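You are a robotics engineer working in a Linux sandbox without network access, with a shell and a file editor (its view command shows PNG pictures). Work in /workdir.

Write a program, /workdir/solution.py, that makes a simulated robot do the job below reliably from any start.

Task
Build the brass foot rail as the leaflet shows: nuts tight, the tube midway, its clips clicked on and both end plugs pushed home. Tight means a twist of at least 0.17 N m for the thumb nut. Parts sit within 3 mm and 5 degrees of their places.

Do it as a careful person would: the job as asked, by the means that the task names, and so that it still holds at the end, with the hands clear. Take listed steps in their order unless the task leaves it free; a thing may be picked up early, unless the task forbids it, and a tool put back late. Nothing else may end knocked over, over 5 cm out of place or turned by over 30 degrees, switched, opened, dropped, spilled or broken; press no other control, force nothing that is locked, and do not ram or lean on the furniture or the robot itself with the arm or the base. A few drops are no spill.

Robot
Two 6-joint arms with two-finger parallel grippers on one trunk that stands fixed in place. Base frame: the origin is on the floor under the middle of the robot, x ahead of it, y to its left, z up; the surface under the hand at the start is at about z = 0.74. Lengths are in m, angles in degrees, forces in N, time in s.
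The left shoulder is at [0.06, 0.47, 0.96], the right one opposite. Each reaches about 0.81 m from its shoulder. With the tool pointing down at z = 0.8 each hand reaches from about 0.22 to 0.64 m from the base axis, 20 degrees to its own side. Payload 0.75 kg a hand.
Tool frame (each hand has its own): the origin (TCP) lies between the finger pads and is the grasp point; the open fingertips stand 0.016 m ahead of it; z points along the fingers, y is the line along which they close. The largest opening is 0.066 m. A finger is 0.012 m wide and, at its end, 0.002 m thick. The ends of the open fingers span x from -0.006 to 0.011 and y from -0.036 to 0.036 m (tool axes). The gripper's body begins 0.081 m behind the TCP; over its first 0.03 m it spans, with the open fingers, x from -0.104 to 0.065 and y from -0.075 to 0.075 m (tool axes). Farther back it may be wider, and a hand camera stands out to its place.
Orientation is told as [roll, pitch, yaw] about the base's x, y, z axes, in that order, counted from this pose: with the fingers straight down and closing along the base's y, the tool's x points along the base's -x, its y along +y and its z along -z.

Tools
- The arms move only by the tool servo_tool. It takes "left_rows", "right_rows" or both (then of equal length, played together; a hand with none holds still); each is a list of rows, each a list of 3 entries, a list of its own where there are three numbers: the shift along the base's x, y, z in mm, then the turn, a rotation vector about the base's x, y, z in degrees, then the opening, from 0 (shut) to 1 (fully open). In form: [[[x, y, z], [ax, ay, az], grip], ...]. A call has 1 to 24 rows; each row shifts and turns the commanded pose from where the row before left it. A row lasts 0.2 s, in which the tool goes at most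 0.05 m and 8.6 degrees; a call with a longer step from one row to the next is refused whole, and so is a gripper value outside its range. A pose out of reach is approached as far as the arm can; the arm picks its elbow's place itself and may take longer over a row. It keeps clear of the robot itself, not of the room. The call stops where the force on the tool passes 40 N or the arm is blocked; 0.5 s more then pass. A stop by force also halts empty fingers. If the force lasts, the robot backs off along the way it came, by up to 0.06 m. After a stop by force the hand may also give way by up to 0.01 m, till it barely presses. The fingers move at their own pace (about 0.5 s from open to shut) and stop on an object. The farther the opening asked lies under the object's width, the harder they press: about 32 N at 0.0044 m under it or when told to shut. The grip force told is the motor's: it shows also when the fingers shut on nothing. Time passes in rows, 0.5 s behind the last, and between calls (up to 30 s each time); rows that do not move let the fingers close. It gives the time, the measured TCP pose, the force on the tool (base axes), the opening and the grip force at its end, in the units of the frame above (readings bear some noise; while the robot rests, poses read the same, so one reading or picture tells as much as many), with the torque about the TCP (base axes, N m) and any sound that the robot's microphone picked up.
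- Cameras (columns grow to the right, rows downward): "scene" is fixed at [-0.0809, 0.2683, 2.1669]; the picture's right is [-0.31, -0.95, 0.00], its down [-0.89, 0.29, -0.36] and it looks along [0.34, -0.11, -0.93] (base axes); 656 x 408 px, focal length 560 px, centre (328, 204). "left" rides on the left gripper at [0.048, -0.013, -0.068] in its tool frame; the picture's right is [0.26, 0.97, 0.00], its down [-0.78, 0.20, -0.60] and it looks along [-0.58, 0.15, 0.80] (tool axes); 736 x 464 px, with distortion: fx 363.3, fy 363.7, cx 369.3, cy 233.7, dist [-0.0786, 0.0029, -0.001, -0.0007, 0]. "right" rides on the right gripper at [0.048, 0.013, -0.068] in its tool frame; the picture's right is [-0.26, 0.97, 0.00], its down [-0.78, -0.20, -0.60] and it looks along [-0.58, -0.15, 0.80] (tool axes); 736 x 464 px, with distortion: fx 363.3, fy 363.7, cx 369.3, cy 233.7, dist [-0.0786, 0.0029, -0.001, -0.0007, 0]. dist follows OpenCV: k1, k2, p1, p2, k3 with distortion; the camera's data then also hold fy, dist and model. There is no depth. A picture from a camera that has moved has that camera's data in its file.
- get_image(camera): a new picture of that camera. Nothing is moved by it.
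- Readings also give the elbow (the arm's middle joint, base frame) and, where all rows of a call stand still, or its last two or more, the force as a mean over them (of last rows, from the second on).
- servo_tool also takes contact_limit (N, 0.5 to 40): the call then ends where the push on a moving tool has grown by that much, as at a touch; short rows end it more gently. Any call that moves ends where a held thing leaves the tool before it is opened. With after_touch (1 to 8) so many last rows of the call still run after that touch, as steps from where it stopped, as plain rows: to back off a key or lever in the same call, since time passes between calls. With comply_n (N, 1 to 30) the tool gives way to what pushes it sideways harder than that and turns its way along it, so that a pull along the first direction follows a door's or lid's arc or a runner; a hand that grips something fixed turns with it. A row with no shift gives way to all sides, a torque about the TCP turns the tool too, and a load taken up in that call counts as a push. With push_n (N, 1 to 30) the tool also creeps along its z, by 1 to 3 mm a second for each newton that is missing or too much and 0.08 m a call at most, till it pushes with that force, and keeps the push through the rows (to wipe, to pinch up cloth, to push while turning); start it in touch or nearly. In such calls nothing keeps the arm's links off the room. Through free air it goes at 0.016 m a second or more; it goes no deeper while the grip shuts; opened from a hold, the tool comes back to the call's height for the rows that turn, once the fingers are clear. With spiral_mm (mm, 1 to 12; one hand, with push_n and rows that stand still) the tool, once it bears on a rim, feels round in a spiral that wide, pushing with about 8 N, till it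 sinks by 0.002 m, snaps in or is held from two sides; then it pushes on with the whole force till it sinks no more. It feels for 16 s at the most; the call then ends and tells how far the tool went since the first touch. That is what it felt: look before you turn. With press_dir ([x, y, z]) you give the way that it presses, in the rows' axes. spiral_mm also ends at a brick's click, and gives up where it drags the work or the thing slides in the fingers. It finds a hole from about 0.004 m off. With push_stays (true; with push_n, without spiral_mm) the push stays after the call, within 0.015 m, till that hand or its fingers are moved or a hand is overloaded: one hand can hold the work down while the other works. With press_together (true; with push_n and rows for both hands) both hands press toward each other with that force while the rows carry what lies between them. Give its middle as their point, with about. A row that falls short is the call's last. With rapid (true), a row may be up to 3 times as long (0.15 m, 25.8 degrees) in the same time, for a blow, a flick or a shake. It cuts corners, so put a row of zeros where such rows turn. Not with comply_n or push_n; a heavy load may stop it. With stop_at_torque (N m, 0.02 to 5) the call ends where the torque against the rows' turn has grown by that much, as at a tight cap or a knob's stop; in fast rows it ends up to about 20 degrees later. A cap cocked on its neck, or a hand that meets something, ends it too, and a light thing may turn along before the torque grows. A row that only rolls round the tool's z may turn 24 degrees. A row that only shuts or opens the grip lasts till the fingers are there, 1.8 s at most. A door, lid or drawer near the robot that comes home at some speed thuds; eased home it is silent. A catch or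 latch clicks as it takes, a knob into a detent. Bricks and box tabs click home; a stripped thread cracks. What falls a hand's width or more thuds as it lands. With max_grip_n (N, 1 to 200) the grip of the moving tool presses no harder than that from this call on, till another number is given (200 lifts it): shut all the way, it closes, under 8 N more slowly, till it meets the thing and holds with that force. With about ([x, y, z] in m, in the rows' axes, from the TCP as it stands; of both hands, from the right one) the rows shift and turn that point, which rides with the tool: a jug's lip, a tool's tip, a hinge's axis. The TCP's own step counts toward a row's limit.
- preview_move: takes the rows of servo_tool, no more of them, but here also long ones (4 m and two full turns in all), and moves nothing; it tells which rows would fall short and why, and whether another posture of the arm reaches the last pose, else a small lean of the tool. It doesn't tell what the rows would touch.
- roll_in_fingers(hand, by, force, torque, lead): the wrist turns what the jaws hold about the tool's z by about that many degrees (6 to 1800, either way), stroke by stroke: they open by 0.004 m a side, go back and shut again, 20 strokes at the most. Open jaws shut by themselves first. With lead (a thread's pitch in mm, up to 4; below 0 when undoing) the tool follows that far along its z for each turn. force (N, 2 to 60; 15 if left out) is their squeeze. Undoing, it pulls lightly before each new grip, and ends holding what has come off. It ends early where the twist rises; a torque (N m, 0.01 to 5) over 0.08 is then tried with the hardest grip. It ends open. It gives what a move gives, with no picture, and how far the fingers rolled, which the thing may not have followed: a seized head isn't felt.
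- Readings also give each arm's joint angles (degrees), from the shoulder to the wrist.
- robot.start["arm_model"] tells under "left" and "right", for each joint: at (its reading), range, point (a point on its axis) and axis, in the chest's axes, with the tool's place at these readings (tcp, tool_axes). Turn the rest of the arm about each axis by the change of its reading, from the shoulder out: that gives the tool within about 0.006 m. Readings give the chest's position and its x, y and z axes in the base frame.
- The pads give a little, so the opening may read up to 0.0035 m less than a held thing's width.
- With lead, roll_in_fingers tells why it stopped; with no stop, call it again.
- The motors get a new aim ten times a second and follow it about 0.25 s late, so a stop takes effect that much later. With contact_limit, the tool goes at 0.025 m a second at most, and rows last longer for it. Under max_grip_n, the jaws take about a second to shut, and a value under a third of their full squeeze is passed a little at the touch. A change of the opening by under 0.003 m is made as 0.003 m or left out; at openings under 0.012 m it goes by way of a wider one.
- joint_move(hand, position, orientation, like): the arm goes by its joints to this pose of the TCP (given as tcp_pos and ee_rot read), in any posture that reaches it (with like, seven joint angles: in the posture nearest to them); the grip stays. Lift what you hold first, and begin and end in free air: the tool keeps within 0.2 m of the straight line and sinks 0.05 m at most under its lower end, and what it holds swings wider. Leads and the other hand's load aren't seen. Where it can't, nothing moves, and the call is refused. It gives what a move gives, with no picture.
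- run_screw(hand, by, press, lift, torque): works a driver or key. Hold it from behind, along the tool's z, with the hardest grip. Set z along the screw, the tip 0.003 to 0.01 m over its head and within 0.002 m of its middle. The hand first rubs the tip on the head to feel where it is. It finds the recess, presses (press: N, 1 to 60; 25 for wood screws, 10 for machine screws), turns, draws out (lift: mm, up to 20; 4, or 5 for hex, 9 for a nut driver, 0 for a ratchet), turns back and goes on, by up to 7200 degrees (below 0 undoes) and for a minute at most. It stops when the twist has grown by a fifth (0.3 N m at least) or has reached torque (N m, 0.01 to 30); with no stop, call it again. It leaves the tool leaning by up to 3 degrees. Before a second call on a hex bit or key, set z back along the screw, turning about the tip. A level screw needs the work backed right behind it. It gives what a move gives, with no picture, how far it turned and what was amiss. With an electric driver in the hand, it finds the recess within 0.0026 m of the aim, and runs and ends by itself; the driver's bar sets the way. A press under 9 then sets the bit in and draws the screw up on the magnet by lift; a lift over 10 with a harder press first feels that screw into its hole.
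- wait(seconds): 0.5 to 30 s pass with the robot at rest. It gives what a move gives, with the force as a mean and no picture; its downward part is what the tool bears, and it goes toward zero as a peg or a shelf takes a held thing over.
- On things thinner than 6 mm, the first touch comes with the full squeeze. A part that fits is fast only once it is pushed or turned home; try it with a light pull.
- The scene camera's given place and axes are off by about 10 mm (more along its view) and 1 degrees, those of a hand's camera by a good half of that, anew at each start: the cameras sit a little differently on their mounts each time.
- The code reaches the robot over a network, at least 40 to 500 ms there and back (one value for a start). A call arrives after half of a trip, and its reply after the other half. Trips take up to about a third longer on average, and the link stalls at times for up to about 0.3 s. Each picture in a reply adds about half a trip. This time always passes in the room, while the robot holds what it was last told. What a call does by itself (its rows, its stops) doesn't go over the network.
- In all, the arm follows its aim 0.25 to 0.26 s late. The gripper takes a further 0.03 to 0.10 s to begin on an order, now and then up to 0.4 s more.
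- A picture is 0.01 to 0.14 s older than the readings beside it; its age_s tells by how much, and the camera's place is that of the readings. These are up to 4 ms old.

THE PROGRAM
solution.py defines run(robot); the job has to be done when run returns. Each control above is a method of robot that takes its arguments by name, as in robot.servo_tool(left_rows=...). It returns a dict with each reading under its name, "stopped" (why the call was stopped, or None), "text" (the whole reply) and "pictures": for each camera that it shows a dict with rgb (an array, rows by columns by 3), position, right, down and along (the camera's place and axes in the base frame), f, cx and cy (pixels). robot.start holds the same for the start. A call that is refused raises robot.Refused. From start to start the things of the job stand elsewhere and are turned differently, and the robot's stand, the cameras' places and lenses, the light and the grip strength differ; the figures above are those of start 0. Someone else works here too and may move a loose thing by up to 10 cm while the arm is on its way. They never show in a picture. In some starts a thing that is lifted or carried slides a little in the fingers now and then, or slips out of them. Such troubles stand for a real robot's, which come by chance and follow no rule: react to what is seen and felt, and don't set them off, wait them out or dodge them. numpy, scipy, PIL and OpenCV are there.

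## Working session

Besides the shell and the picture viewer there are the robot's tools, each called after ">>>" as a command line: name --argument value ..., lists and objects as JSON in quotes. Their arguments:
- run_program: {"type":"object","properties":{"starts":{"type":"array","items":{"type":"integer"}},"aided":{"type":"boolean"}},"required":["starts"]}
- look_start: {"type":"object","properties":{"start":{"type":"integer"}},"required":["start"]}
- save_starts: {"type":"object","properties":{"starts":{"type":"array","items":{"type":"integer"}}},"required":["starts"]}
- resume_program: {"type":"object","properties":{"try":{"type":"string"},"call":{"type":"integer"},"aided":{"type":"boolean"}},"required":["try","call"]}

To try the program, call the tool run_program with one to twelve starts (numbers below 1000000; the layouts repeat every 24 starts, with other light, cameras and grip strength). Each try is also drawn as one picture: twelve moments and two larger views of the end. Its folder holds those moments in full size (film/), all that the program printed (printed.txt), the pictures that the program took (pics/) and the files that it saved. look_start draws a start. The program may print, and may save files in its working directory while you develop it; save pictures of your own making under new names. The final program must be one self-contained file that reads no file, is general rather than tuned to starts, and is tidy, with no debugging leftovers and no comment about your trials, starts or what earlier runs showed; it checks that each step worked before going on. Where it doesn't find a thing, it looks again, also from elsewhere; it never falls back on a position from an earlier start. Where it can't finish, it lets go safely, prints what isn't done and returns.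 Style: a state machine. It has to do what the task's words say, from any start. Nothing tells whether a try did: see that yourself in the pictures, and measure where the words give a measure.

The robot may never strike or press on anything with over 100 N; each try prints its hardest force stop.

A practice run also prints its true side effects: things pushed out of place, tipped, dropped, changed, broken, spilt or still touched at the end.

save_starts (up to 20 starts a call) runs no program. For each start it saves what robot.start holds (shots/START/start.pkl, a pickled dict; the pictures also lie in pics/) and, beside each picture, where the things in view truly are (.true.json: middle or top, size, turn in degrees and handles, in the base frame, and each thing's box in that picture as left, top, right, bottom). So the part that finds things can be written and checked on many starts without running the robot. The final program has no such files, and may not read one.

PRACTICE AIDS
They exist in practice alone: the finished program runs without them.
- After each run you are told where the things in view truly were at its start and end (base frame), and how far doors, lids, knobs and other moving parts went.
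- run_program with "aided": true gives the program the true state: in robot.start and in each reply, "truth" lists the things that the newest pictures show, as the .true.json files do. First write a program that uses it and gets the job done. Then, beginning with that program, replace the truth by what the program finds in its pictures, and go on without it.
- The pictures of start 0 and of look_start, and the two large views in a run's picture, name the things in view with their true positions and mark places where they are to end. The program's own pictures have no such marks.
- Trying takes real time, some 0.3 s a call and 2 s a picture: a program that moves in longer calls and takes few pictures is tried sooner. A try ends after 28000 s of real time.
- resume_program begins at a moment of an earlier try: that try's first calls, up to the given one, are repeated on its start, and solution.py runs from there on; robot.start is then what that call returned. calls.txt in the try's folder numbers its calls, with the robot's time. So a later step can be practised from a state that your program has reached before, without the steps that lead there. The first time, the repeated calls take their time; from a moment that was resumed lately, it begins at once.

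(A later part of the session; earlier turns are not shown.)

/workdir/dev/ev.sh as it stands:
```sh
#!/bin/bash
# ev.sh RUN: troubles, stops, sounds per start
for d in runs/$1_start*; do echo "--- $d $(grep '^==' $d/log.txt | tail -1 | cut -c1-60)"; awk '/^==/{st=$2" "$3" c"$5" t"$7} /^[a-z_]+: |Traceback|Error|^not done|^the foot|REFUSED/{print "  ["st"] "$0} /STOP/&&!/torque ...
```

>>> run_program --starts '[19,3,4,10,6,8,12,14,15,16,17,18]' --aided true

```text
start 19: the program ran to its end; ended at 2962 s after 1756 calls; force stops 0; side effects: none; picture: runs/034_start19/film.png
truly, at the start (base frame, m): oak block middle [0.389, 0.366, 0.749], turned -95.0 degrees; rail bracket middle [0.414, -0.427, 0.766], turned 90.0 degrees; oak block middle [0.623, 0.303, 0.749], turned -104.0 degrees; rail bracket middle [0.529, -0.366, 0.766], turned -7.0 degrees; brass tube middle [0.43, -0.03, 0.771], turned -180.0 degrees; end plug middle [0.755, -0.223, 0.762], turned 75.0 degrees; end plug middle [0.589, -0.441, 0.762], turned -164.0 degrees; thumb nut middle [0.534, 0.075, 0.746], turned -150.0 degrees; thumb nut middle [0.53, 0.137, 0.746], turned -153.0 degrees; thumb nut middle [0.378, 0.131, 0.746], turned 5.0 degrees; thumb nut middle [0.663, -0.278, 0.746], turned -46.0 degrees; saddle clip middle [0.534, 0.202, 0.757], turned -52.0 degrees; saddle clip middle [0.501, 0.399, 0.757], turned 41.0 degrees
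truly, at the end (base frame, m): oak block middle [0.611, -0.165, 0.771], turned -90.0 degrees; rail bracket middle [0.609, 0.106, 0.807], turned 90.0 degrees; oak block middle [0.611, 0.106, 0.771], turned 90.0 degrees; rail bracket middle [0.609, -0.164, 0.807], turned -90.0 degrees; brass tube middle [0.43, -0.03, 0.771], turned -180.0 degrees; end plug middle [0.488, -0.479, 0.762], turned 166.0 degrees; end plug middle [0.589, -0.441, 0.762], turned -164.0 degrees; thumb nut middle [0.61, 0.055, 0.792], turned -178.0 degrees; thumb nut middle [0.61, -0.115, 0.792], turned -172.0 degrees; thumb nut middle [0.61, -0.215, 0.792], turned 17.0 degrees; thumb nut middle [0.61, 0.155, 0.792], turned 7.0 degrees; saddle clip middle [0.534, 0.202, 0.757], turned -52.0 degrees; leaflet middle [0.851, 0.052, 0.873], turned -78.0 degrees

start 3: the program ran to its end; ended at 1393 s after 743 calls; force stops 0; side effects: none; picture: runs/034_start3/film.png
truly, at the start (base frame, m): oak block middle [0.442, 0.43, 0.749], turned -114.0 degrees; rail bracket middle [0.307, -0.296, 0.766], turned -90.0 degrees; oak block middle [0.68, 0.492, 0.749], turned -120.0 degrees; rail bracket middle [0.583, -0.428, 0.766], turned 47.0 degrees; brass tube middle [0.33, 0.07, 0.771], turned 180.0 degrees; end plug middle [0.51, -0.24, 0.762], turned 165.0 degrees; end plug middle [0.429, -0.392, 0.762], turned -13.0 degrees; thumb nut middle [0.271, 0.227, 0.746], turned 142.0 degrees; thumb nut middle [0.407, 0.037, 0.746], turned 9.0 degrees; thumb nut middle [0.589, 0.149, 0.746], turned -11.0 degrees; thumb nut middle [0.271, 0.058, 0.746], turned -158.0 degrees; saddle clip middle [0.424, 0.273, 0.757], turned -112.0 degrees; saddle clip middle [0.545, 0.501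, 0.757], turned 32.0 degrees
truly, at the end (base frame, m): oak block middle [0.51, -0.064, 0.771], turned -90.0 degrees; rail bracket middle [0.51, 0.206, 0.807], turned 90.0 degrees; oak block middle [0.509, 0.204, 0.771], turned -90.0 degrees; rail bracket middle [0.51, -0.064, 0.807], turned 91.0 degrees; brass tube middle [0.51, 0.07, 0.832], turned -7.0 degrees; end plug middle [0.509, 0.286, 0.832], turned -180.0 degrees; end plug middle [0.51, -0.147, 0.832], turned 0.0 degrees; saddle clip middle [0.51, 0.206, 0.84], turned -91.0 degrees; saddle clip middle [0.51, -0.064, 0.84], turned -89.0 degrees

start 4: the program ran to its end; ended at 1795 s after 1018 calls; force stops 0; side effects: none; picture: runs/034_start4/film.png
truly, at the start (base frame, m): oak block middle [0.348, 0.383, 0.749], turned -83.0 degrees; rail bracket middle [0.326, -0.321, 0.766], turned -80.0 degrees; oak block middle [0.502, 0.324, 0.749], turned 85.0 degrees; rail bracket middle [0.459, -0.265, 0.766], turned -75.0 degrees; brass tube middle [0.38, 0.02, 0.771], turned -180.0 degrees; end plug middle [0.488, -0.123, 0.762], turned -152.0 degrees; end plug middle [0.617, -0.481, 0.762], turned -42.0 degrees; thumb nut middle [0.638, -0.052, 0.746], turned -129.0 degrees; thumb nut middle [0.657, -0.136, 0.746], turned 158.0 degrees; thumb nut middle [0.329, 0.141, 0.746], turned -108.0 degrees; thumb nut middle [0.32, -0.108, 0.746], turned 112.0 degrees; saddle clip middle [0.441, 0.042, 0.757], turned -22.0 degrees; saddle clip middle [0.554, 0.454, 0.757], turned 147.0 degrees
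truly, at the end (base frame, m): oak block middle [0.559, 0.156, 0.771], turned 90.0 degrees; rail bracket middle [0.559, 0.156, 0.807], turned 90.0 degrees; oak block middle [0.56, -0.115, 0.771], turned 90.0 degrees; rail bracket middle [0.559, -0.116, 0.807], turned -90.0 degrees; brass tube middle [0.559, 0.02, 0.832], turned 7.0 degrees; end plug middle [0.56, 0.237, 0.832], turned 0.0 degrees; end plug middle [0.559, -0.196, 0.832], turned 0.0 degrees; thumb nut middle [0.56, 0.205, 0.792], turned 81.0 degrees; thumb nut middle [0.56, -0.165, 0.792], turned 141.0 degrees; saddle clip middle [0.559, -0.116, 0.84], turned -90.0 degrees; saddle clip middle [0.559, 0.156, 0.84], turned 90.0 degrees

start 10: the program ran to its end; ended at 2649 s after 1677 calls; force stops 0; side effects: none; picture: runs/034_start10/film.png
truly, at the start (base frame, m): oak block middle [0.407, 0.362, 0.749], turned 87.0 degrees; rail bracket middle [0.644, -0.363, 0.766], turned 140.0 degrees; oak block middle [0.503, 0.306, 0.749], turned -96.0 degrees; rail bracket middle [0.392, -0.36, 0.766], turned -115.0 degrees; brass tube middle [0.43, -0.03, 0.771], turned 180.0 degrees; end plug middle [0.683, -0.202, 0.762], turned -1.0 degrees; end plug middle [0.63, -0.519, 0.762], turned 93.0 degrees; thumb nut middle [0.568, 0.215, 0.746], turned -159.0 degrees; thumb nut middle [0.496, -0.199, 0.746], turned -153.0 degrees; thumb nut middle [0.503, 0.2, 0.746], turned -27.0 degrees; thumb nut middle [0.51, -0.086, 0.746], turned -22.0 degrees; saddle clip middle [0.699, 0.307, 0.757], turned -172.0 degrees; saddle clip middle [0.699, 0.473, 0.757], turned 130.0 degrees
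truly, at the end (base frame, m): oak block middle [0.61, -0.165, 0.771], turned 90.0 degrees; rail bracket middle [0.609, -0.164, 0.807], turned 90.0 degrees; oak block middle [0.61, 0.105, 0.771], turned -91.0 degrees; rail bracket middle [0.61, 0.106, 0.807], turned -91.0 degrees; brass tube middle [0.61, -0.03, 0.832], turned 35.0 degrees; end plug middle [0.609, -0.247, 0.832], turned -180.0 degrees; end plug middle [0.61, 0.186, 0.832], turned 180.0 degrees; thumb nut middle [0.61, 0.155, 0.792], turned -119.0 degrees; thumb nut middle [0.61, -0.115, 0.792], turned 68.0 degrees; thumb nut middle [0.61, 0.055, 0.792], turned 48.0 degrees; saddle clip middle [0.609, -0.164, 0.84], turned -91.0 degrees; saddle clip middle [0.61, 0.106, 0.84], turned 89.0 degrees

start 6: the program ran to its end; ended at 2102 s after 1089 calls; force stops 0; side effects: none; picture: runs/034_start6/film.png
truly, at the start (base frame, m): oak block middle [0.41, 0.335, 0.749], turned -20.0 degrees; rail bracket middle [0.354, -0.374, 0.766], turned 58.0 degrees; oak block middle [0.448, 0.455, 0.749], turned 157.0 degrees; rail bracket middle [0.523, -0.268, 0.766], turned 13.0 degrees; brass tube middle [0.38, 0.02, 0.771], turned -180.0 degrees; end plug middle [0.641, -0.272, 0.762], turned -34.0 degrees; end plug middle [0.465, -0.414, 0.762], turned -134.0 degrees; thumb nut middle [0.457, -0.058, 0.746], turned -54.0 degrees; thumb nut middle [0.33, 0.158, 0.746], turned 42.0 degrees; thumb nut middle [0.476, -0.19, 0.746], turned 163.0 degrees; thumb nut middle [0.627, -0.081, 0.746], turned 146.0 degrees; saddle clip middle [0.526, 0.293, 0.757], turned -169.0 degrees; saddle clip middle [0.599, 0.391, 0.757], turned -176.0 degrees
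truly, at the end (base frame, m): oak block middle [0.559, -0.115, 0.771], turned -90.0 degrees; rail bracket middle [0.559, -0.115, 0.807], turned -90.0 degrees; oak block middle [0.559, 0.156, 0.771], turned -90.0 degrees; rail bracket middle [0.559, 0.156, 0.807], turned 90.0 degrees; brass tube middle [0.559, 0.02, 0.832], turned 11.0 degrees; end plug middle [0.559, 0.237, 0.832], turned 180.0 degrees; end plug middle [0.559, -0.196, 0.832], turned 180.0 degrees; thumb nut middle [0.56, 0.205, 0.792], turned -127.0 degrees; thumb nut middle [0.56, -0.165, 0.792], turned 175.0 degrees; saddle clip middle [0.559, 0.156, 0.84], turned -91.0 degrees; saddle clip middle [0.559, -0.115, 0.84], turned 90.0 degrees

start 8: the program ran to its end; ended at 1846 s after 886 calls; force stops 0; side effects: none; picture: runs/034_start8/film.png
truly, at the start (base frame, m): oak block middle [0.664, 0.495, 0.749], turned 100.0 degrees; rail bracket middle [0.305, -0.349, 0.766], turned -122.0 degrees; oak block middle [0.386, 0.404, 0.749], turned -102.0 degrees; rail bracket middle [0.533, -0.243, 0.766], turned 99.0 degrees; brass tube middle [0.33, 0.07, 0.771], turned 180.0 degrees; end plug middle [0.6, -0.111, 0.762], turned -67.0 degrees; end plug middle [0.547, -0.421, 0.762], turned 109.0 degrees; thumb nut middle [0.423, 0.297, 0.746], turned 110.0 degrees; thumb nut middle [0.386, 0.255, 0.746], turned -94.0 degrees; thumb nut middle [0.356, -0.182, 0.746], turned -105.0 degrees; thumb nut middle [0.31, -0.182, 0.746], turned 9.0 degrees; saddle clip middle [0.516, 0.345, 0.757], turned 60.0 degrees; saddle clip middle [0.47, 0.455, 0.757], turned -104.0 degrees
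truly, at the end (base frame, m): oak block middle [0.509, -0.064, 0.771], turned 90.0 degrees; rail bracket middle [0.509, 0.206, 0.807], turned -90.0 degrees; oak block middle [0.51, 0.205, 0.771], turned 90.0 degrees; rail bracket middle [0.509, -0.066, 0.807], turned 90.0 degrees; brass tube middle [0.509, 0.07, 0.832], turned 12.0 degrees; end plug middle [0.509, -0.146, 0.832], turned 180.0 degrees; end plug middle [0.509, 0.287, 0.832], turned 0.0 degrees; saddle clip middle [0.509, 0.206, 0.84], turned 90.0 degrees; saddle clip middle [0.509, -0.066, 0.84], turned 90.0 degrees

start 12: the program ran to its end; ended at 1601 s after 798 calls; force stops 0; side effects: none; picture: runs/034_start12/film.png
truly, at the start (base frame, m): oak block middle [0.312, 0.19, 0.749], turned -89.0 degrees; rail bracket middle [0.306, -0.464, 0.766], turned 127.0 degrees; oak block middle [0.446, 0.226, 0.749], turned 144.0 degrees; rail bracket middle [0.441, -0.478, 0.766], turned 85.0 degrees; brass tube middle [0.33, -0.13, 0.771], turned 180.0 degrees; end plug middle [0.592, -0.325, 0.762], turned 11.0 degrees; end plug middle [0.614, -0.454, 0.762], turned -18.0 degrees; thumb nut middle [0.423, -0.301, 0.746], turned -135.0 degrees; thumb nut middle [0.274, 0.05, 0.746], turned 93.0 degrees; thumb nut middle [0.254, -0.005, 0.746], turned -102.0 degrees; thumb nut middle [0.265, -0.195, 0.746], turned -116.0 degrees; saddle clip middle [0.72, 0.235, 0.757], turned 158.0 degrees; saddle clip middle [0.567, 0.237, 0.757], turned -26.0 degrees; leaflet middle [0.743, -0.05, 0.873], turned -90.0 degrees
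truly, at the end (base frame, m): oak block middle [0.509, -0.264, 0.771], turned 90.0 degrees; rail bracket middle [0.51, 0.004, 0.807], turned -90.0 degrees; oak block middle [0.509, 0.006, 0.771], turned -90.0 degrees; rail bracket middle [0.509, -0.266, 0.807], turned 90.0 degrees; brass tube middle [0.509, -0.131, 0.832], turned -1.0 degrees; end plug middle [0.51, 0.086, 0.832], turned 0.0 degrees; end plug middle [0.509, -0.347, 0.832], turned 0.0 degrees; thumb nut middle [0.51, 0.055, 0.792], turned -150.0 degrees; thumb nut middle [0.51, -0.215, 0.792], turned -61.0 degrees; saddle clip middle [0.51, 0.004, 0.84], turned 89.0 degrees; saddle clip middle [0.509, -0.266, 0.84], turned 90.0 degrees

start 14: the program ran to its end; ended at 1566 s after 768 calls; force stops 0; side effects: none; picture: runs/034_start14/film.png
truly, at the start (base frame, m): oak block middle [0.361, 0.546, 0.749], turned -152.0 degrees; rail bracket middle [0.297, -0.23, 0.766], turned 44.0 degrees; oak block middle [0.402, 0.277, 0.749], turned 85.0 degrees; rail bracket middle [0.43, -0.278, 0.766], turned 103.0 degrees; brass tube middle [0.33, 0.07, 0.771], turned 180.0 degrees; end plug middle [0.511, -0.194, 0.762], turned -99.0 degrees; end plug middle [0.629, -0.319, 0.762], turned 75.0 degrees; thumb nut middle [0.331, 0.322, 0.746], turned -150.0 degrees; thumb nut middle [0.235, 0.242, 0.746], turned 85.0 degrees; thumb nut middle [0.601, 0.191, 0.746], turned -97.0 degrees; thumb nut middle [0.419, -0.019, 0.746], turned 29.0 degrees; saddle clip middle [0.625, 0.344, 0.757], turned 36.0 degrees; saddle clip middle [0.67, 0.55, 0.757], turned -145.0 degrees
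truly, at the end (base frame, m): oak block middle [0.509, -0.064, 0.771], turned -90.0 degrees; rail bracket middle [0.509, 0.206, 0.807], turned -90.0 degrees; oak block middle [0.51, 0.204, 0.771], turned -90.0 degrees; rail bracket middle [0.509, -0.066, 0.807], turned -90.0 degrees; brass tube middle [0.509, 0.069, 0.832], turned 0.0 degrees; end plug middle [0.509, 0.286, 0.832], turned 0.0 degrees; end plug middle [0.509, -0.147, 0.832], turned 0.0 degrees; saddle clip middle [0.509, -0.066, 0.84], turned 90.0 degrees; saddle clip middle [0.509, 0.206, 0.84], turned 90.0 degrees

start 15: the program ran to its end; ended at 1792 s after 921 calls; force stops 0; side effects: none; picture: runs/034_start15/film.png
truly, at the start (base frame, m): oak block middle [0.359, 0.445, 0.749], turned 91.0 degrees; rail bracket middle [0.319, -0.337, 0.766], turned -68.0 degrees; oak block middle [0.456, 0.408, 0.749], turned -116.0 degrees; rail bracket middle [0.455, -0.36, 0.766], turned 48.0 degrees; brass tube middle [0.38, 0.07, 0.771], turned 180.0 degrees; end plug middle [0.619, -0.233, 0.762], turned -139.0 degrees; end plug middle [0.594, -0.304, 0.762], turned -146.0 degrees; thumb nut middle [0.723, 0.401, 0.746], turned 72.0 degrees; thumb nut middle [0.637, 0.355, 0.746], turned -14.0 degrees; thumb nut middle [0.484, -0.212, 0.746], turned -106.0 degrees; thumb nut middle [0.451, 0.03, 0.746], turned 47.0 degrees; saddle clip middle [0.453, 0.287, 0.757], turned -83.0 degrees; saddle clip middle [0.474, 0.549, 0.757], turned 132.0 degrees
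truly, at the end (base frame, m): oak block middle [0.561, 0.205, 0.771], turned 90.0 degrees; rail bracket middle [0.559, -0.064, 0.807], turned 90.0 degrees; oak block middle [0.559, -0.066, 0.771], turned 90.0 degrees; rail bracket middle [0.56, 0.205, 0.807], turned -90.0 degrees; brass tube middle [0.56, 0.069, 0.832], turned -4.0 degrees; end plug middle [0.56, 0.286, 0.832], turned 0.0 degrees; end plug middle [0.559, -0.147, 0.832], turned 180.0 degrees; thumb nut middle [0.56, 0.255, 0.792], turned -82.0 degrees; thumb nut middle [0.56, 0.155, 0.792], turned -15.0 degrees; saddle clip middle [0.56, 0.205, 0.84], turned -90.0 degrees; saddle clip middle [0.559, -0.064, 0.84], turned 90.0 degrees

start 16: the program ran to its end; ended at 1607 s after 818 calls; force stops 0; side effects: none; picture: runs/034_start16/film.png
truly, at the start (base frame, m): oak block middle [0.378, 0.384, 0.749], turned 17.0 degrees; rail bracket middle [0.308, -0.236, 0.766], turned -90.0 degrees; oak block middle [0.59, 0.459, 0.749], turned 37.0 degrees; rail bracket middle [0.456, -0.315, 0.766], turned -85.0 degrees; brass tube middle [0.33, 0.07, 0.771], turned -180.0 degrees; end plug middle [0.558, -0.217, 0.762], turned 161.0 degrees; end plug middle [0.654, -0.408, 0.762], turned 114.0 degrees; thumb nut middle [0.436, 0.229, 0.746], turned 64.0 degrees; thumb nut middle [0.586, 0.263, 0.746], turned 16.0 degrees; thumb nut middle [0.284, 0.066, 0.746], turned 173.0 degrees; thumb nut middle [0.414, -0.004, 0.746], turned 29.0 degrees; saddle clip middle [0.504, 0.336, 0.757], turned -12.0 degrees; saddle clip middle [0.466, 0.529, 0.757], turned -172.0 degrees; leaflet middle [0.748, 0.122, 0.873], turned -88.0 degrees
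truly, at the end (base frame, m): oak block middle [0.509, -0.064, 0.771], turned 90.0 degrees; rail bracket middle [0.509, 0.205, 0.807], turned -90.0 degrees; oak block middle [0.509, 0.205, 0.771], turned -90.0 degrees; rail bracket middle [0.51, -0.065, 0.807], turned -90.0 degrees; brass tube middle [0.51, 0.069, 0.832], turned -14.0 degrees; end plug middle [0.51, -0.147, 0.832], turned -180.0 degrees; end plug middle [0.509, 0.286, 0.832], turned -180.0 degrees; thumb nut middle [0.51, -0.015, 0.792], turned -2.0 degrees; thumb nut middle [0.51, 0.255, 0.792], turned -83.0 degrees; thumb nut middle [0.51, 0.155, 0.792], turned 97.0 degrees; thumb nut middle [0.51, -0.115, 0.792], turned 128.0 degrees; saddle clip middle [0.509, 0.205, 0.84], turned 90.0 degrees; saddle clip middle [0.51, -0.065, 0.84], turned 90.0 degrees

start 17: the program ran to its end; ended at 1331 s after 577 calls; force stops 0; side effects: none; picture: runs/034_start17/film.png
truly, at the start (base frame, m): oak block middle [0.333, 0.488, 0.749], turned 113.0 degrees; rail bracket middle [0.318, -0.221, 0.766], turned 22.0 degrees; oak block middle [0.56, 0.376, 0.749], turned -56.0 degrees; rail bracket middle [0.47, -0.229, 0.766], turned 68.0 degrees; brass tube middle [0.33, 0.07, 0.771], turned 180.0 degrees; end plug middle [0.727, -0.176, 0.762], turned 83.0 degrees; end plug middle [0.559, -0.353, 0.762], turned 51.0 degrees; thumb nut middle [0.404, 0.113, 0.746], turned 177.0 degrees; thumb nut middle [0.379, 0.239, 0.746], turned 12.0 degrees; thumb nut middle [0.594, 0.181, 0.746], turned -70.0 degrees; thumb nut middle [0.616, -0.231, 0.746], turned 90.0 degrees; saddle clip middle [0.413, 0.169, 0.757], turned 78.0 degrees; saddle clip middle [0.432, 0.456, 0.757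], turned -84.0 degrees
truly, at the end (base frame, m): oak block middle [0.51, -0.065, 0.771], turned 89.0 degrees; rail bracket middle [0.51, 0.206, 0.807], turned -90.0 degrees; oak block middle [0.51, 0.205, 0.771], turned -90.0 degrees; rail bracket middle [0.509, -0.065, 0.807], turned 90.0 degrees; brass tube middle [0.33, 0.07, 0.771], turned 0.0 degrees; end plug middle [0.727, -0.176, 0.762], turned 83.0 degrees; end plug middle [0.559, -0.353, 0.762], turned 51.0 degrees; thumb nut middle [0.51, -0.015, 0.792], turned -141.0 degrees; thumb nut middle [0.51, 0.155, 0.792], turned -137.0 degrees; thumb nut middle [0.551, 0.332, 0.75], turned 2.0 degrees; thumb nut middle [0.51, -0.115, 0.792], turned 111.0 degrees; saddle clip middle [0.413, 0.169, 0.757], turned 78.0 degrees; saddle clip middle [0.432, 0.456, 0.757], turned -84.0 degrees

start 18: the program ran to its end; ended at 1410 s after 767 calls; force stops 0; side effects: none; picture: runs/034_start18/film.png
truly, at the start (base frame, m): oak block middle [0.338, 0.222, 0.749], turned -136.0 degrees; rail bracket middle [0.305, -0.512, 0.766], turned -115.0 degrees; oak block middle [0.723, 0.229, 0.749], turned 111.0 degrees; rail bracket middle [0.663, -0.554, 0.766], turned -2.0 degrees; brass tube middle [0.33, -0.13, 0.771], turned 180.0 degrees; end plug middle [0.548, -0.435, 0.762], turned -104.0 degrees; end plug middle [0.399, -0.485, 0.762], turned 33.0 degrees; thumb nut middle [0.264, 0.029, 0.746], turned 173.0 degrees; thumb nut middle [0.602, -0.071, 0.746], turned -96.0 degrees; thumb nut middle [0.614, -0.206, 0.746], turned 112.0 degrees; thumb nut middle [0.438, -0.086, 0.746], turned 54.0 degrees; saddle clip middle [0.447, 0.111, 0.757], turned 167.0 degrees; saddle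 clip middle [0.416, 0.339, 0.757], turned -29.0 degrees
truly, at the end (base frame, m): oak block middle [0.51, -0.264, 0.771], turned -90.0 degrees; rail bracket middle [0.509, -0.266, 0.807], turned -90.0 degrees; oak block middle [0.51, 0.006, 0.771], turned 90.0 degrees; rail bracket middle [0.51, 0.006, 0.807], turned 90.0 degrees; brass tube middle [0.509, -0.13, 0.832], turned 0.0 degrees; end plug middle [0.509, -0.347, 0.832], turned -179.0 degrees; end plug middle [0.51, 0.086, 0.832], turned 180.0 degrees; thumb nut middle [0.51, -0.215, 0.792], turned -173.0 degrees; thumb nut middle [0.51, 0.055, 0.792], turned 46.0 degrees; saddle clip middle [0.51, 0.006, 0.84], turned 89.0 degrees; saddle clip middle [0.509, -0.266, 0.84], turned 90.0 degrees
```

```bash
cd /workdir; dev/ev.sh 034 14; grep -c ADRIFT runs/034*/log.txt
```

```text
--- runs/034_start10 == leave plug12 call 1676 clock 2645 cpu 93 n 164
  [tighten nut6 c691 t1123] tighten: the hand does not get to where it is sent
  [fetch plug12 c1610 t2545] fetch: no plug can be picked up
  [leave plug12 c1676 t2645] the foot rail is built
--- runs/034_start12 == leave plug12 call 797 clock 1595 cpu 100 n 164
  [fetch nut4 c151 t253]   STOP stopped in row 7 (right hand): the held thing left the tool; the commanded pose is now the measured one
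  [fetch nut4 c151 t253] fetch: the nut slipped out of the fingers
  [leave plug12 c797 t1595] the foot rail is built
--- runs/034_start14 == leave plug12 call 767 clock 1560 cpu 91 n 164
  [fetch nut5 c243 t470] fetch: the nut is not where it was
  [leave plug12 c767 t1560] the foot rail is built
--- runs/034_start15 == leave plug12 call 920 clock 1786 cpu 91 n 164
  [tighten nut5 c300 t568] tighten: the hand does not get to where it is sent
  [tighten nut5 c364 t695] tighten: the hand does not get to where it is sent
  [tighten nut6 c499 t944] tighten: the hand does not get to where it is sent
  [leave plug12 c920 t1786] the foot rail is built
--- runs/034_start16 == leave plug12 call 816 clock 1599 cpu 88 n 158
  [fetch nut4 c142 t240] fetch: the hand does not get to where it is sent
  [tighten nut5 c274 t530] tighten: the hand does not get to where it is sent
  [leave plug12 c816 t1599] the foot rail is built
--- runs/034_start17 == leave nut7 call 575 clock 1317 cpu 72 n 164
  [fetch block1 c63 t127] fetch: the block is not where it was
  [fetch bracket3 c111 t219]   STOP stopped in row 7 (right hand): the held thing left the tool; the commanded pose is now the measured one
  [fetch bracket3 c111 t219] fetch: the bracket slipped out of the fingers
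  [tighten nut5 c298 t633] tighten: the hand does not get to where it is sent
  [insert nut6 c483 t1068]   STOP stopped in row 9 (left hand): the held thing left the tool; the commanded pose is now the measured one
  [insert nut6 c483 t1068] insert: the nut slipped out of the fingers
  [fetch nut7 c575 t1317] fetch: no nut can be picked up
  [fetch nut7 c575 t1317] fetch: no nut can be picked up
  [fetch nut7 c575 t1317] fetch: no nut can be picked up
  [fetch nut7 c575 t1317] fetch: no nut can be picked up
  [fetch nut7 c575 t1317] fetch: no nut can be picked up
  [fetch nut7 c575 t1317] fetch: no nut can be picked up
  [fetch nut7 c575 t1317] fetch: no nut can be picked up
  [fetch nut7 c575 t1317] fetch: no nut can be picked up
--- runs/034_start18 == leave plug12 call 766 clock 1406 cpu 105 n 164
  [leave plug12 c766 t1406] the foot rail is built
--- runs/034_start19 == end at choose call 1756
  [fetch block0 c60 t104] fetch: the block is not where it was
  [fetch nut7 c1541 t2582] fetch: no nut can be picked up
  [end at ccall t] not done: tube, clip, clip, plug, plug
--- runs/034_start3 == leave plug12 call 742 clock 1387 cpu 79 n 164
  [leave plug12 c742 t1387] the foot rail is built
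--- runs/034_start4 == leave plug12 call 1017 clock 1790 cpu 108 n 164
  [tighten nut6 c555 t1008] tighten: the hand does not get to where it is sent
  [tighten nut6 c576 t1040] tighten: the hand does not get to where it is sent
  [tighten nut6 c686 t1222] tighten: the hand does not get to where it is sent
  [leave plug12 c1017 t1790] not done: nut
--- runs/034_start6 == leave plug12 call 1088 clock 2096 cpu 100 n 176
  [leave plug12 c1088 t2096] the foot rail is built
--- runs/034_start8 == leave plug12 call 885 clock 1840 cpu 110 n 164
  [fetch clip10 c737 t1573] fetch: the clip is not where it was
  [insert plug11 c783 t1657] insert: the hand does not get to where it is sent
  [leave plug12 c885 t1840] the foot rail is built
runs/034_start10/log.txt:47
runs/034_start12/log.txt:30
runs/034_start14/log.txt:18
runs/034_start15/log.txt:37
runs/034_start16/log.txt:44
runs/034_start17/log.txt:13
runs/034_start18/log.txt:27
runs/034_start19/log.txt:63
runs/034_start3/log.txt:20
runs/034_start4/log.txt:117
runs/034_start6/log.txt:35
runs/034_start8/log.txt:39
```

```bash
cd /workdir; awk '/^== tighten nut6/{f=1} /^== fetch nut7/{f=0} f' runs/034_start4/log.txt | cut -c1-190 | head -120
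```

```text
== tighten nut6 call 555 clock 1008 cpu 66 n 164
stroke left -24 51 93 4.4
  check nut [('board', 0.8), ('nut', 0.68), ('block', 0.69), ('bracket', 0.65)] [-0.15 -0.1   6.16] 0.45956726403011006
  height 6.2 turns 0.0 [([0.56, 0.105, 0.798], -106.0, 0, [0.792, 0.804])]
  straddle [-0.6   0.76  1.22 -0.13  0.1   0.34]
  ADRIFT left [-0.01  0.2  -0.25  0.11 -0.02  0.02]
    stroke 42 of 42 0.2 from [-1.12  0.92  0.24] w 0.0201 M [0.34 0.07 0.11] end [-0.83  0.43  0.03]
    stroke 42 of 42 0.2 from [-1.58  0.33 -0.59] w 0.0201 M [0.23 0.14 0.12] end [-1.49  0.78 -0.7 ]
tighten: the hand does not get to where it is sent
== recover nut6 call 569 clock 1031 cpu 68 n 164
== find_parts nut6 call 570 clock 1033 cpu 68 n 164
search ['nut']
search ['nut']
search ['nut']
  new nut 0.7 0.76 [ 663.51 -165.88  740.  ] up
== clear nut6 call 576 clock 1040 cpu 68 n 164
== tighten nut6 call 576 clock 1040 cpu 69 n 164
stroke left -24 51 93 4.4
  check nut [('board', 0.79), ('nut', 0.7), ('block', 0.68), ('bracket', 0.65)] [-0.29 -0.01  5.97] 0.47104926081520393
  height 6.0 turns 0.23 [([0.56, 0.105, 0.798], 174.0, 0, [0.792, 0.804])]
  straddle [-0.16  0.58 -2.07  0.21 -0.02 -0.1 ]
    stroke 42 of 42 0.2 from [ 1.08 -0.04 -0.73] w 0.0205 M [0.23 0.16 0.16] end [ 0.22  0.54 -0.89]
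    stroke 42 of 42 0.2 from [-0.9   0.73 -1.18] w 0.0208 M [0.28 0.14 0.12] end [-1.06  0.51 -0.62]
  ADRIFT left [ 0.01 -0.14  0.76  0.14 -0.1  -0.09]
  ADRIFT left [-0.03 -0.38  1.09  0.14 -0.4  -0.14]
    stroke 41 of 42 0.2 from [-0.73 -1.74 -0.33] w 0.0208 M [0.31 0.29 0.18] end [-2.01  0.79 -0.55]
  ADRIFT left [-0.02 -0.47  1.15  0.07 -0.6  -0.11]
    stroke 41 of 42 0.2 from [ 0.82 -0.97  0.37] w 0.0205 M [0.24 0.21 0.1 ] end [-0.38  0.57 -0.3 ]
  ADRIFT left [ 0.01 -0.23  1.06  0.05 -0.61 -0.12]
  ADRIFT left [ 0.01 -0.38  1.04  0.03 -0.59 -0.11]
  ADRIFT left [ 0.01 -0.47  1.21  0.04 -0.53 -0.13]
    stroke 42 of 42 0.2 from [-1.51  1.01  0.06] w 0.0201 M [0.46 0.24 0.15] end [-1.52  0.51 -0.38]
  ADRIFT left [ 0.02 -0.76  1.79  0.09 -0.71 -0.19]
  ADRIFT left [-0.   -0.68  1.61  0.08 -0.71 -0.22]
  ADRIFT left [ 0.   -0.61  1.48  0.07 -0.61 -0.22]
    stroke 42 of 42 0.2 from [-0.03  0.5  -0.15] w 0.0201 M [0.37 0.25 0.15] end [-0.37  0.62 -0.76]
    stroke 41 of 42 0.2 from [-0.58  0.43  1.37] w 0.0205 M [0.23 0.1  0.15] end [-0.32  0.66  1.06]
  ADRIFT left [-0.06 -0.39  1.16  0.25 -0.67 -0.28]
  ADRIFT left [-0.06 -0.39  1.38  0.28 -0.88 -0.32]
    stroke 42 of 42 0.2 from [ 0.15 -0.33 -3.81] w 0.0205 M [0.3  0.15 0.08] end [-0.76  0.81 -3.6 ]
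    stroke 42 of 42 0.2 from [-1.69  0.33 -1.11] w 0.0208 M [0.32 0.14 0.15] end [-1.85  0.49  0.05]
    stroke 41 of 42 0.2 from [-1.09 -1.19  0.09] w 0.0208 M [0.31 0.15 0.13] end [-1.94  0.71 -0.6 ]
  ADRIFT left [-0.03 -0.54  0.94  0.16 -1.06 -0.33]
  ADRIFT left [-0.03 -0.53  1.28  0.16 -1.05 -0.37]
  ADRIFT left [-0.03 -0.54  1.52  0.19 -1.08 -0.39]
    stroke 42 of 42 0.2 from [-0.81  1.53 -2.4 ] w 0.0201 M [0.4  0.12 0.13] end [-1.77  0.79 -2.38]
  ADRIFT left [-0.03 -0.78  2.34  0.18 -1.1  -0.39]
  ADRIFT left [-0.03 -0.65  1.93  0.19 -0.95 -0.4 ]
  ADRIFT left [-0.02 -0.65  1.93  0.17 -0.74 -0.38]
    stroke 42 of 42 0.2 from [-0.06  0.77  0.4 ] w 0.0201 M [0.43 0.2  0.13] end [-0.8   0.64  0.71]
  ADRIFT left [ 0.   -0.91  2.55  0.17 -1.15 -0.4 ]
    stroke 41 of 42 0.2 from [ 0.84 -0.14 -1.17] w 0.0205 M [0.4  0.27 0.15] end [ 0.3   0.44 -1.1 ]
    stroke 41 of 42 0.2 from [-1.09 -0.68  0.84] w 0.0201 M [0.37 0.35 0.15] end [-0.28  0.73  2.17]
  ADRIFT left [-0.   -1.    2.52  0.24 -1.47 -0.43]
  ADRIFT left [-0.   -1.06  2.86  0.23 -1.65 -0.46]
    stroke 42 of 42 0.2 from [ 0.72 -0.66  0.01] w 0.0205 M [0.39 0.14 0.15] end [ 0.06  0.56 -0.07]
  ADRIFT left [-0.   -1.35  3.6   0.24 -2.11 -0.51]
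  ADRIFT left [-0.   -1.47  3.74  0.23 -2.26 -0.54]
    stroke 41 of 42 0.2 from [ 0.62 -0.56  0.65] w 0.0201 M [0.43 0.33 0.17] end [0.34 0.54 0.27]
    stroke 41 of 42 0.2 from [-0.6  -1.2   1.05] w 0.0201 M [0.35 0.27 0.19] end [-1.14  0.55  1.16]
  ADRIFT left [-0.01 -0.94  2.6   0.19 -1.52 -0.51]
    stroke 42 of 42 0.2 from [-0.77  0.45  1.16] w 0.0201 M [0.38 0.31 0.19] end [-0.44  0.55  2.05]
  ADRIFT left [ 0.02 -1.38  2.9   0.2  -1.56 -0.5 ]
  ADRIFT left [ 0.01 -1.36  2.81  0.22 -1.59 -0.52]
    stroke 41 of 42 0.2 from [ 0.41 -0.58  0.7 ] w 0.0205 M [0.31 0.14 0.15] end [-0.29  0.6  -0.16]
  ADRIFT left [ 0.06 -1.01  2.45  0.19 -1.36 -0.49]
  ADRIFT left [ 0.06 -1.08  2.46  0.18 -1.36 -0.46]
  ADRIFT left [ 0.06 -1.08  2.46  0.13 -1.12 -0.45]
    stroke 42 of 42 0.2 from [-1.36 -0.02 -2.05] w 0.0201 M [0.38 0.26 0.15] end [-0.94  0.5  -2.4 ]
  ADRIFT left [ 0.02 -1.18  2.49  0.2  -1.08 -0.46]
  ADRIFT left [ 0.02 -1.11  2.83  0.23 -1.34 -0.5 ]
  ADRIFT left [ 0.02 -1.13  2.55  0.22 -1.28 -0.51]
    stroke 42 of 42 0.2 from [ 2.01 -1.9   5.26] w 0.0201 M [0.44 0.3  0.2 ] end [0.89 0.28 4.51]
  ADRIFT left [ 0.03 -1.12  2.38  0.19 -1.19 -0.47]
    stroke 41 of 42 0.2 from [0.38 0.1  1.03] w 0.0201 M [0.37 0.25 0.2 ] end [-0.22  0.5   0.51]
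  ADRIFT left [ 0.01 -0.98  2.37  0.22 -1.01 -0.45]
  ADRIFT left [ 0.01 -1.26  2.78  0.24 -1.24 -0.47]
  ADRIFT left [ 0.01 -1.46  2.98  0.24 -1.44 -0.49]
    stroke 41 of 42 0.2 from [ 1.63 -0.36  2.68] w 0.0201 M [0.35 0.23 0.16] end [1.23 0.53 2.13]
  ADRIFT left [ 0.01 -1.06  2.35  0.21 -1.28 -0.49]
    stroke 42 of 42 0.2 from [ 0.78 -0.69 -0.51] w 0.0205 M [0.41 0.28 0.14] end [-0.24  0.69 -1.57]
  ADRIFT left [ 0.02 -0.77  1.42  0.17 -0.99 -0.46]
    stroke 42 of 42 0.2 from [ 0.27 -0.11  0.36] w 0.0205 M [0.19 0.05 0.11] end [-0.56  0.41 -0.06]
  ADRIFT left [ 0.03 -0.79  1.77  0.17 -1.05 -0.44]
tighten: the hand does not get to where it is sent
== recover nut6 call 685 clock 1220 cpu 72 n 164
== find_parts nut6 call 686 clock 1222 cpu 72 n 164
== clear nut6 call 686 clock 1222 cpu 72 n 164
== tighten nut6 call 686 clock 1222 cpu 73 n 164
stroke left -24 51 93 4.4
  check nut [('board', 0.79), ('nut', 0.68), ('block', 0.67), ('bracket', 0.64)] [-0.23 -0.05  3.22] 0.6168569592407406
  height 3.2 turns 3.11 [([0.56, 0.105, 0.795], -81.0, 0, [0.789, 0.801])]
  straddle [-2.31  0.96 -2.09  0.22  0.24  0.02]
    stroke 41 of 42 0.2 from [-0.01 -0.95 -0.53] w 0.0205 M [ 0.01 -0.03  0.07] end [-1.18  0.73 -0.86]
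  ADRIFT left [-0.02 -0.04 -0.59  0.02  0.04  0.03]
    stroke 42 of 42 0.2 from [-0.41  0.6  -0.56] w 0.0208 M [0.25 0.05 0.13] end [-1.11  0.6  -0.63]
    stroke 42 of 42 0.2 from [-0.15 -0.18  0.71] w 0.0205 M [0.24 0.05 0.09] end [-1.34  0.57  0.3 ]
    stroke 41 of 42 0.2 from [-0.43 -0.16 -1.13] w 0.0201 M [0.34 0.03 0.1 ] end [-0.91  0.68 -2.05]
    stroke 42 of 42 0.2 from [-1.68  1.   -1.11] w 0.0201 M [0.31 0.01 0.13] end [-1.01  0.51 -0.58]
  ADRIFT left [ 0.03  0.1  -0.37  0.04 -0.24  0.05]
    stroke 42 of 42 0.2 from [-0.96  1.43 -1.77] w 0.0205 M [0.17 0.04 0.09] end [-0.77  0.72 -1.55]
  ADRIFT left [-0.04  0.06 -0.13  0.08 -0.54  0.  ]
  ADRIFT left [-0.03 -0.04  0.77  0.03 -0.72 -0.07]
    stroke 42 of 42 0.2 from [-0.57  1.51  0.23] w 0.0205 M [0.21 0.01 0.1 ] end [-0.03  0.42  0.1 ]
    stroke 42 of 42 0.2 from [-0.06  0.11  0.84] w 0.0208 M [0.32 0.   0.06] end [-0.53  0.67  0.88]
  ADRIFT left [ 0.   -0.52  1.28  0.05 -0.68 -0.13]
  ADRIFT left [-0.01 -0.42  1.11  0.06 -0.54 -0.16]
    stroke 42 of 42 0.2 from [-0.57  0.01 -0.2 ] w 0.0208 M [0.39 0.19 0.14] end [-0.97  0.37 -0.27]
    stroke 41 of 42 0.2 from [-1.06 -1.09 -0.76] w 0.0201 M [0.45 0.21 0.14] end [-1.62  0.67  0.07]
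    stroke 41 of 42 0.2 from [-1.11 -0.35 -1.03] w 0.0201 M [0.42 0.33 0.15] end [-1.27  0.76  0.1 ]
    stroke 41 of 42 0.2 from [-0.76 -0.68 -1.2 ] w 0.0201 M [0.32 0.18 0.14] end [-1.2   0.45 -0.75]
tighten: the hand does not get to where it is sent
== recover nut6 call 736 clock 1306 cpu 75 n 164
== find_parts nut6 call 737 clock 1308 cpu 75 n 164
== clear nut6 call 737 clock 1308 cpu 75 n 164
```

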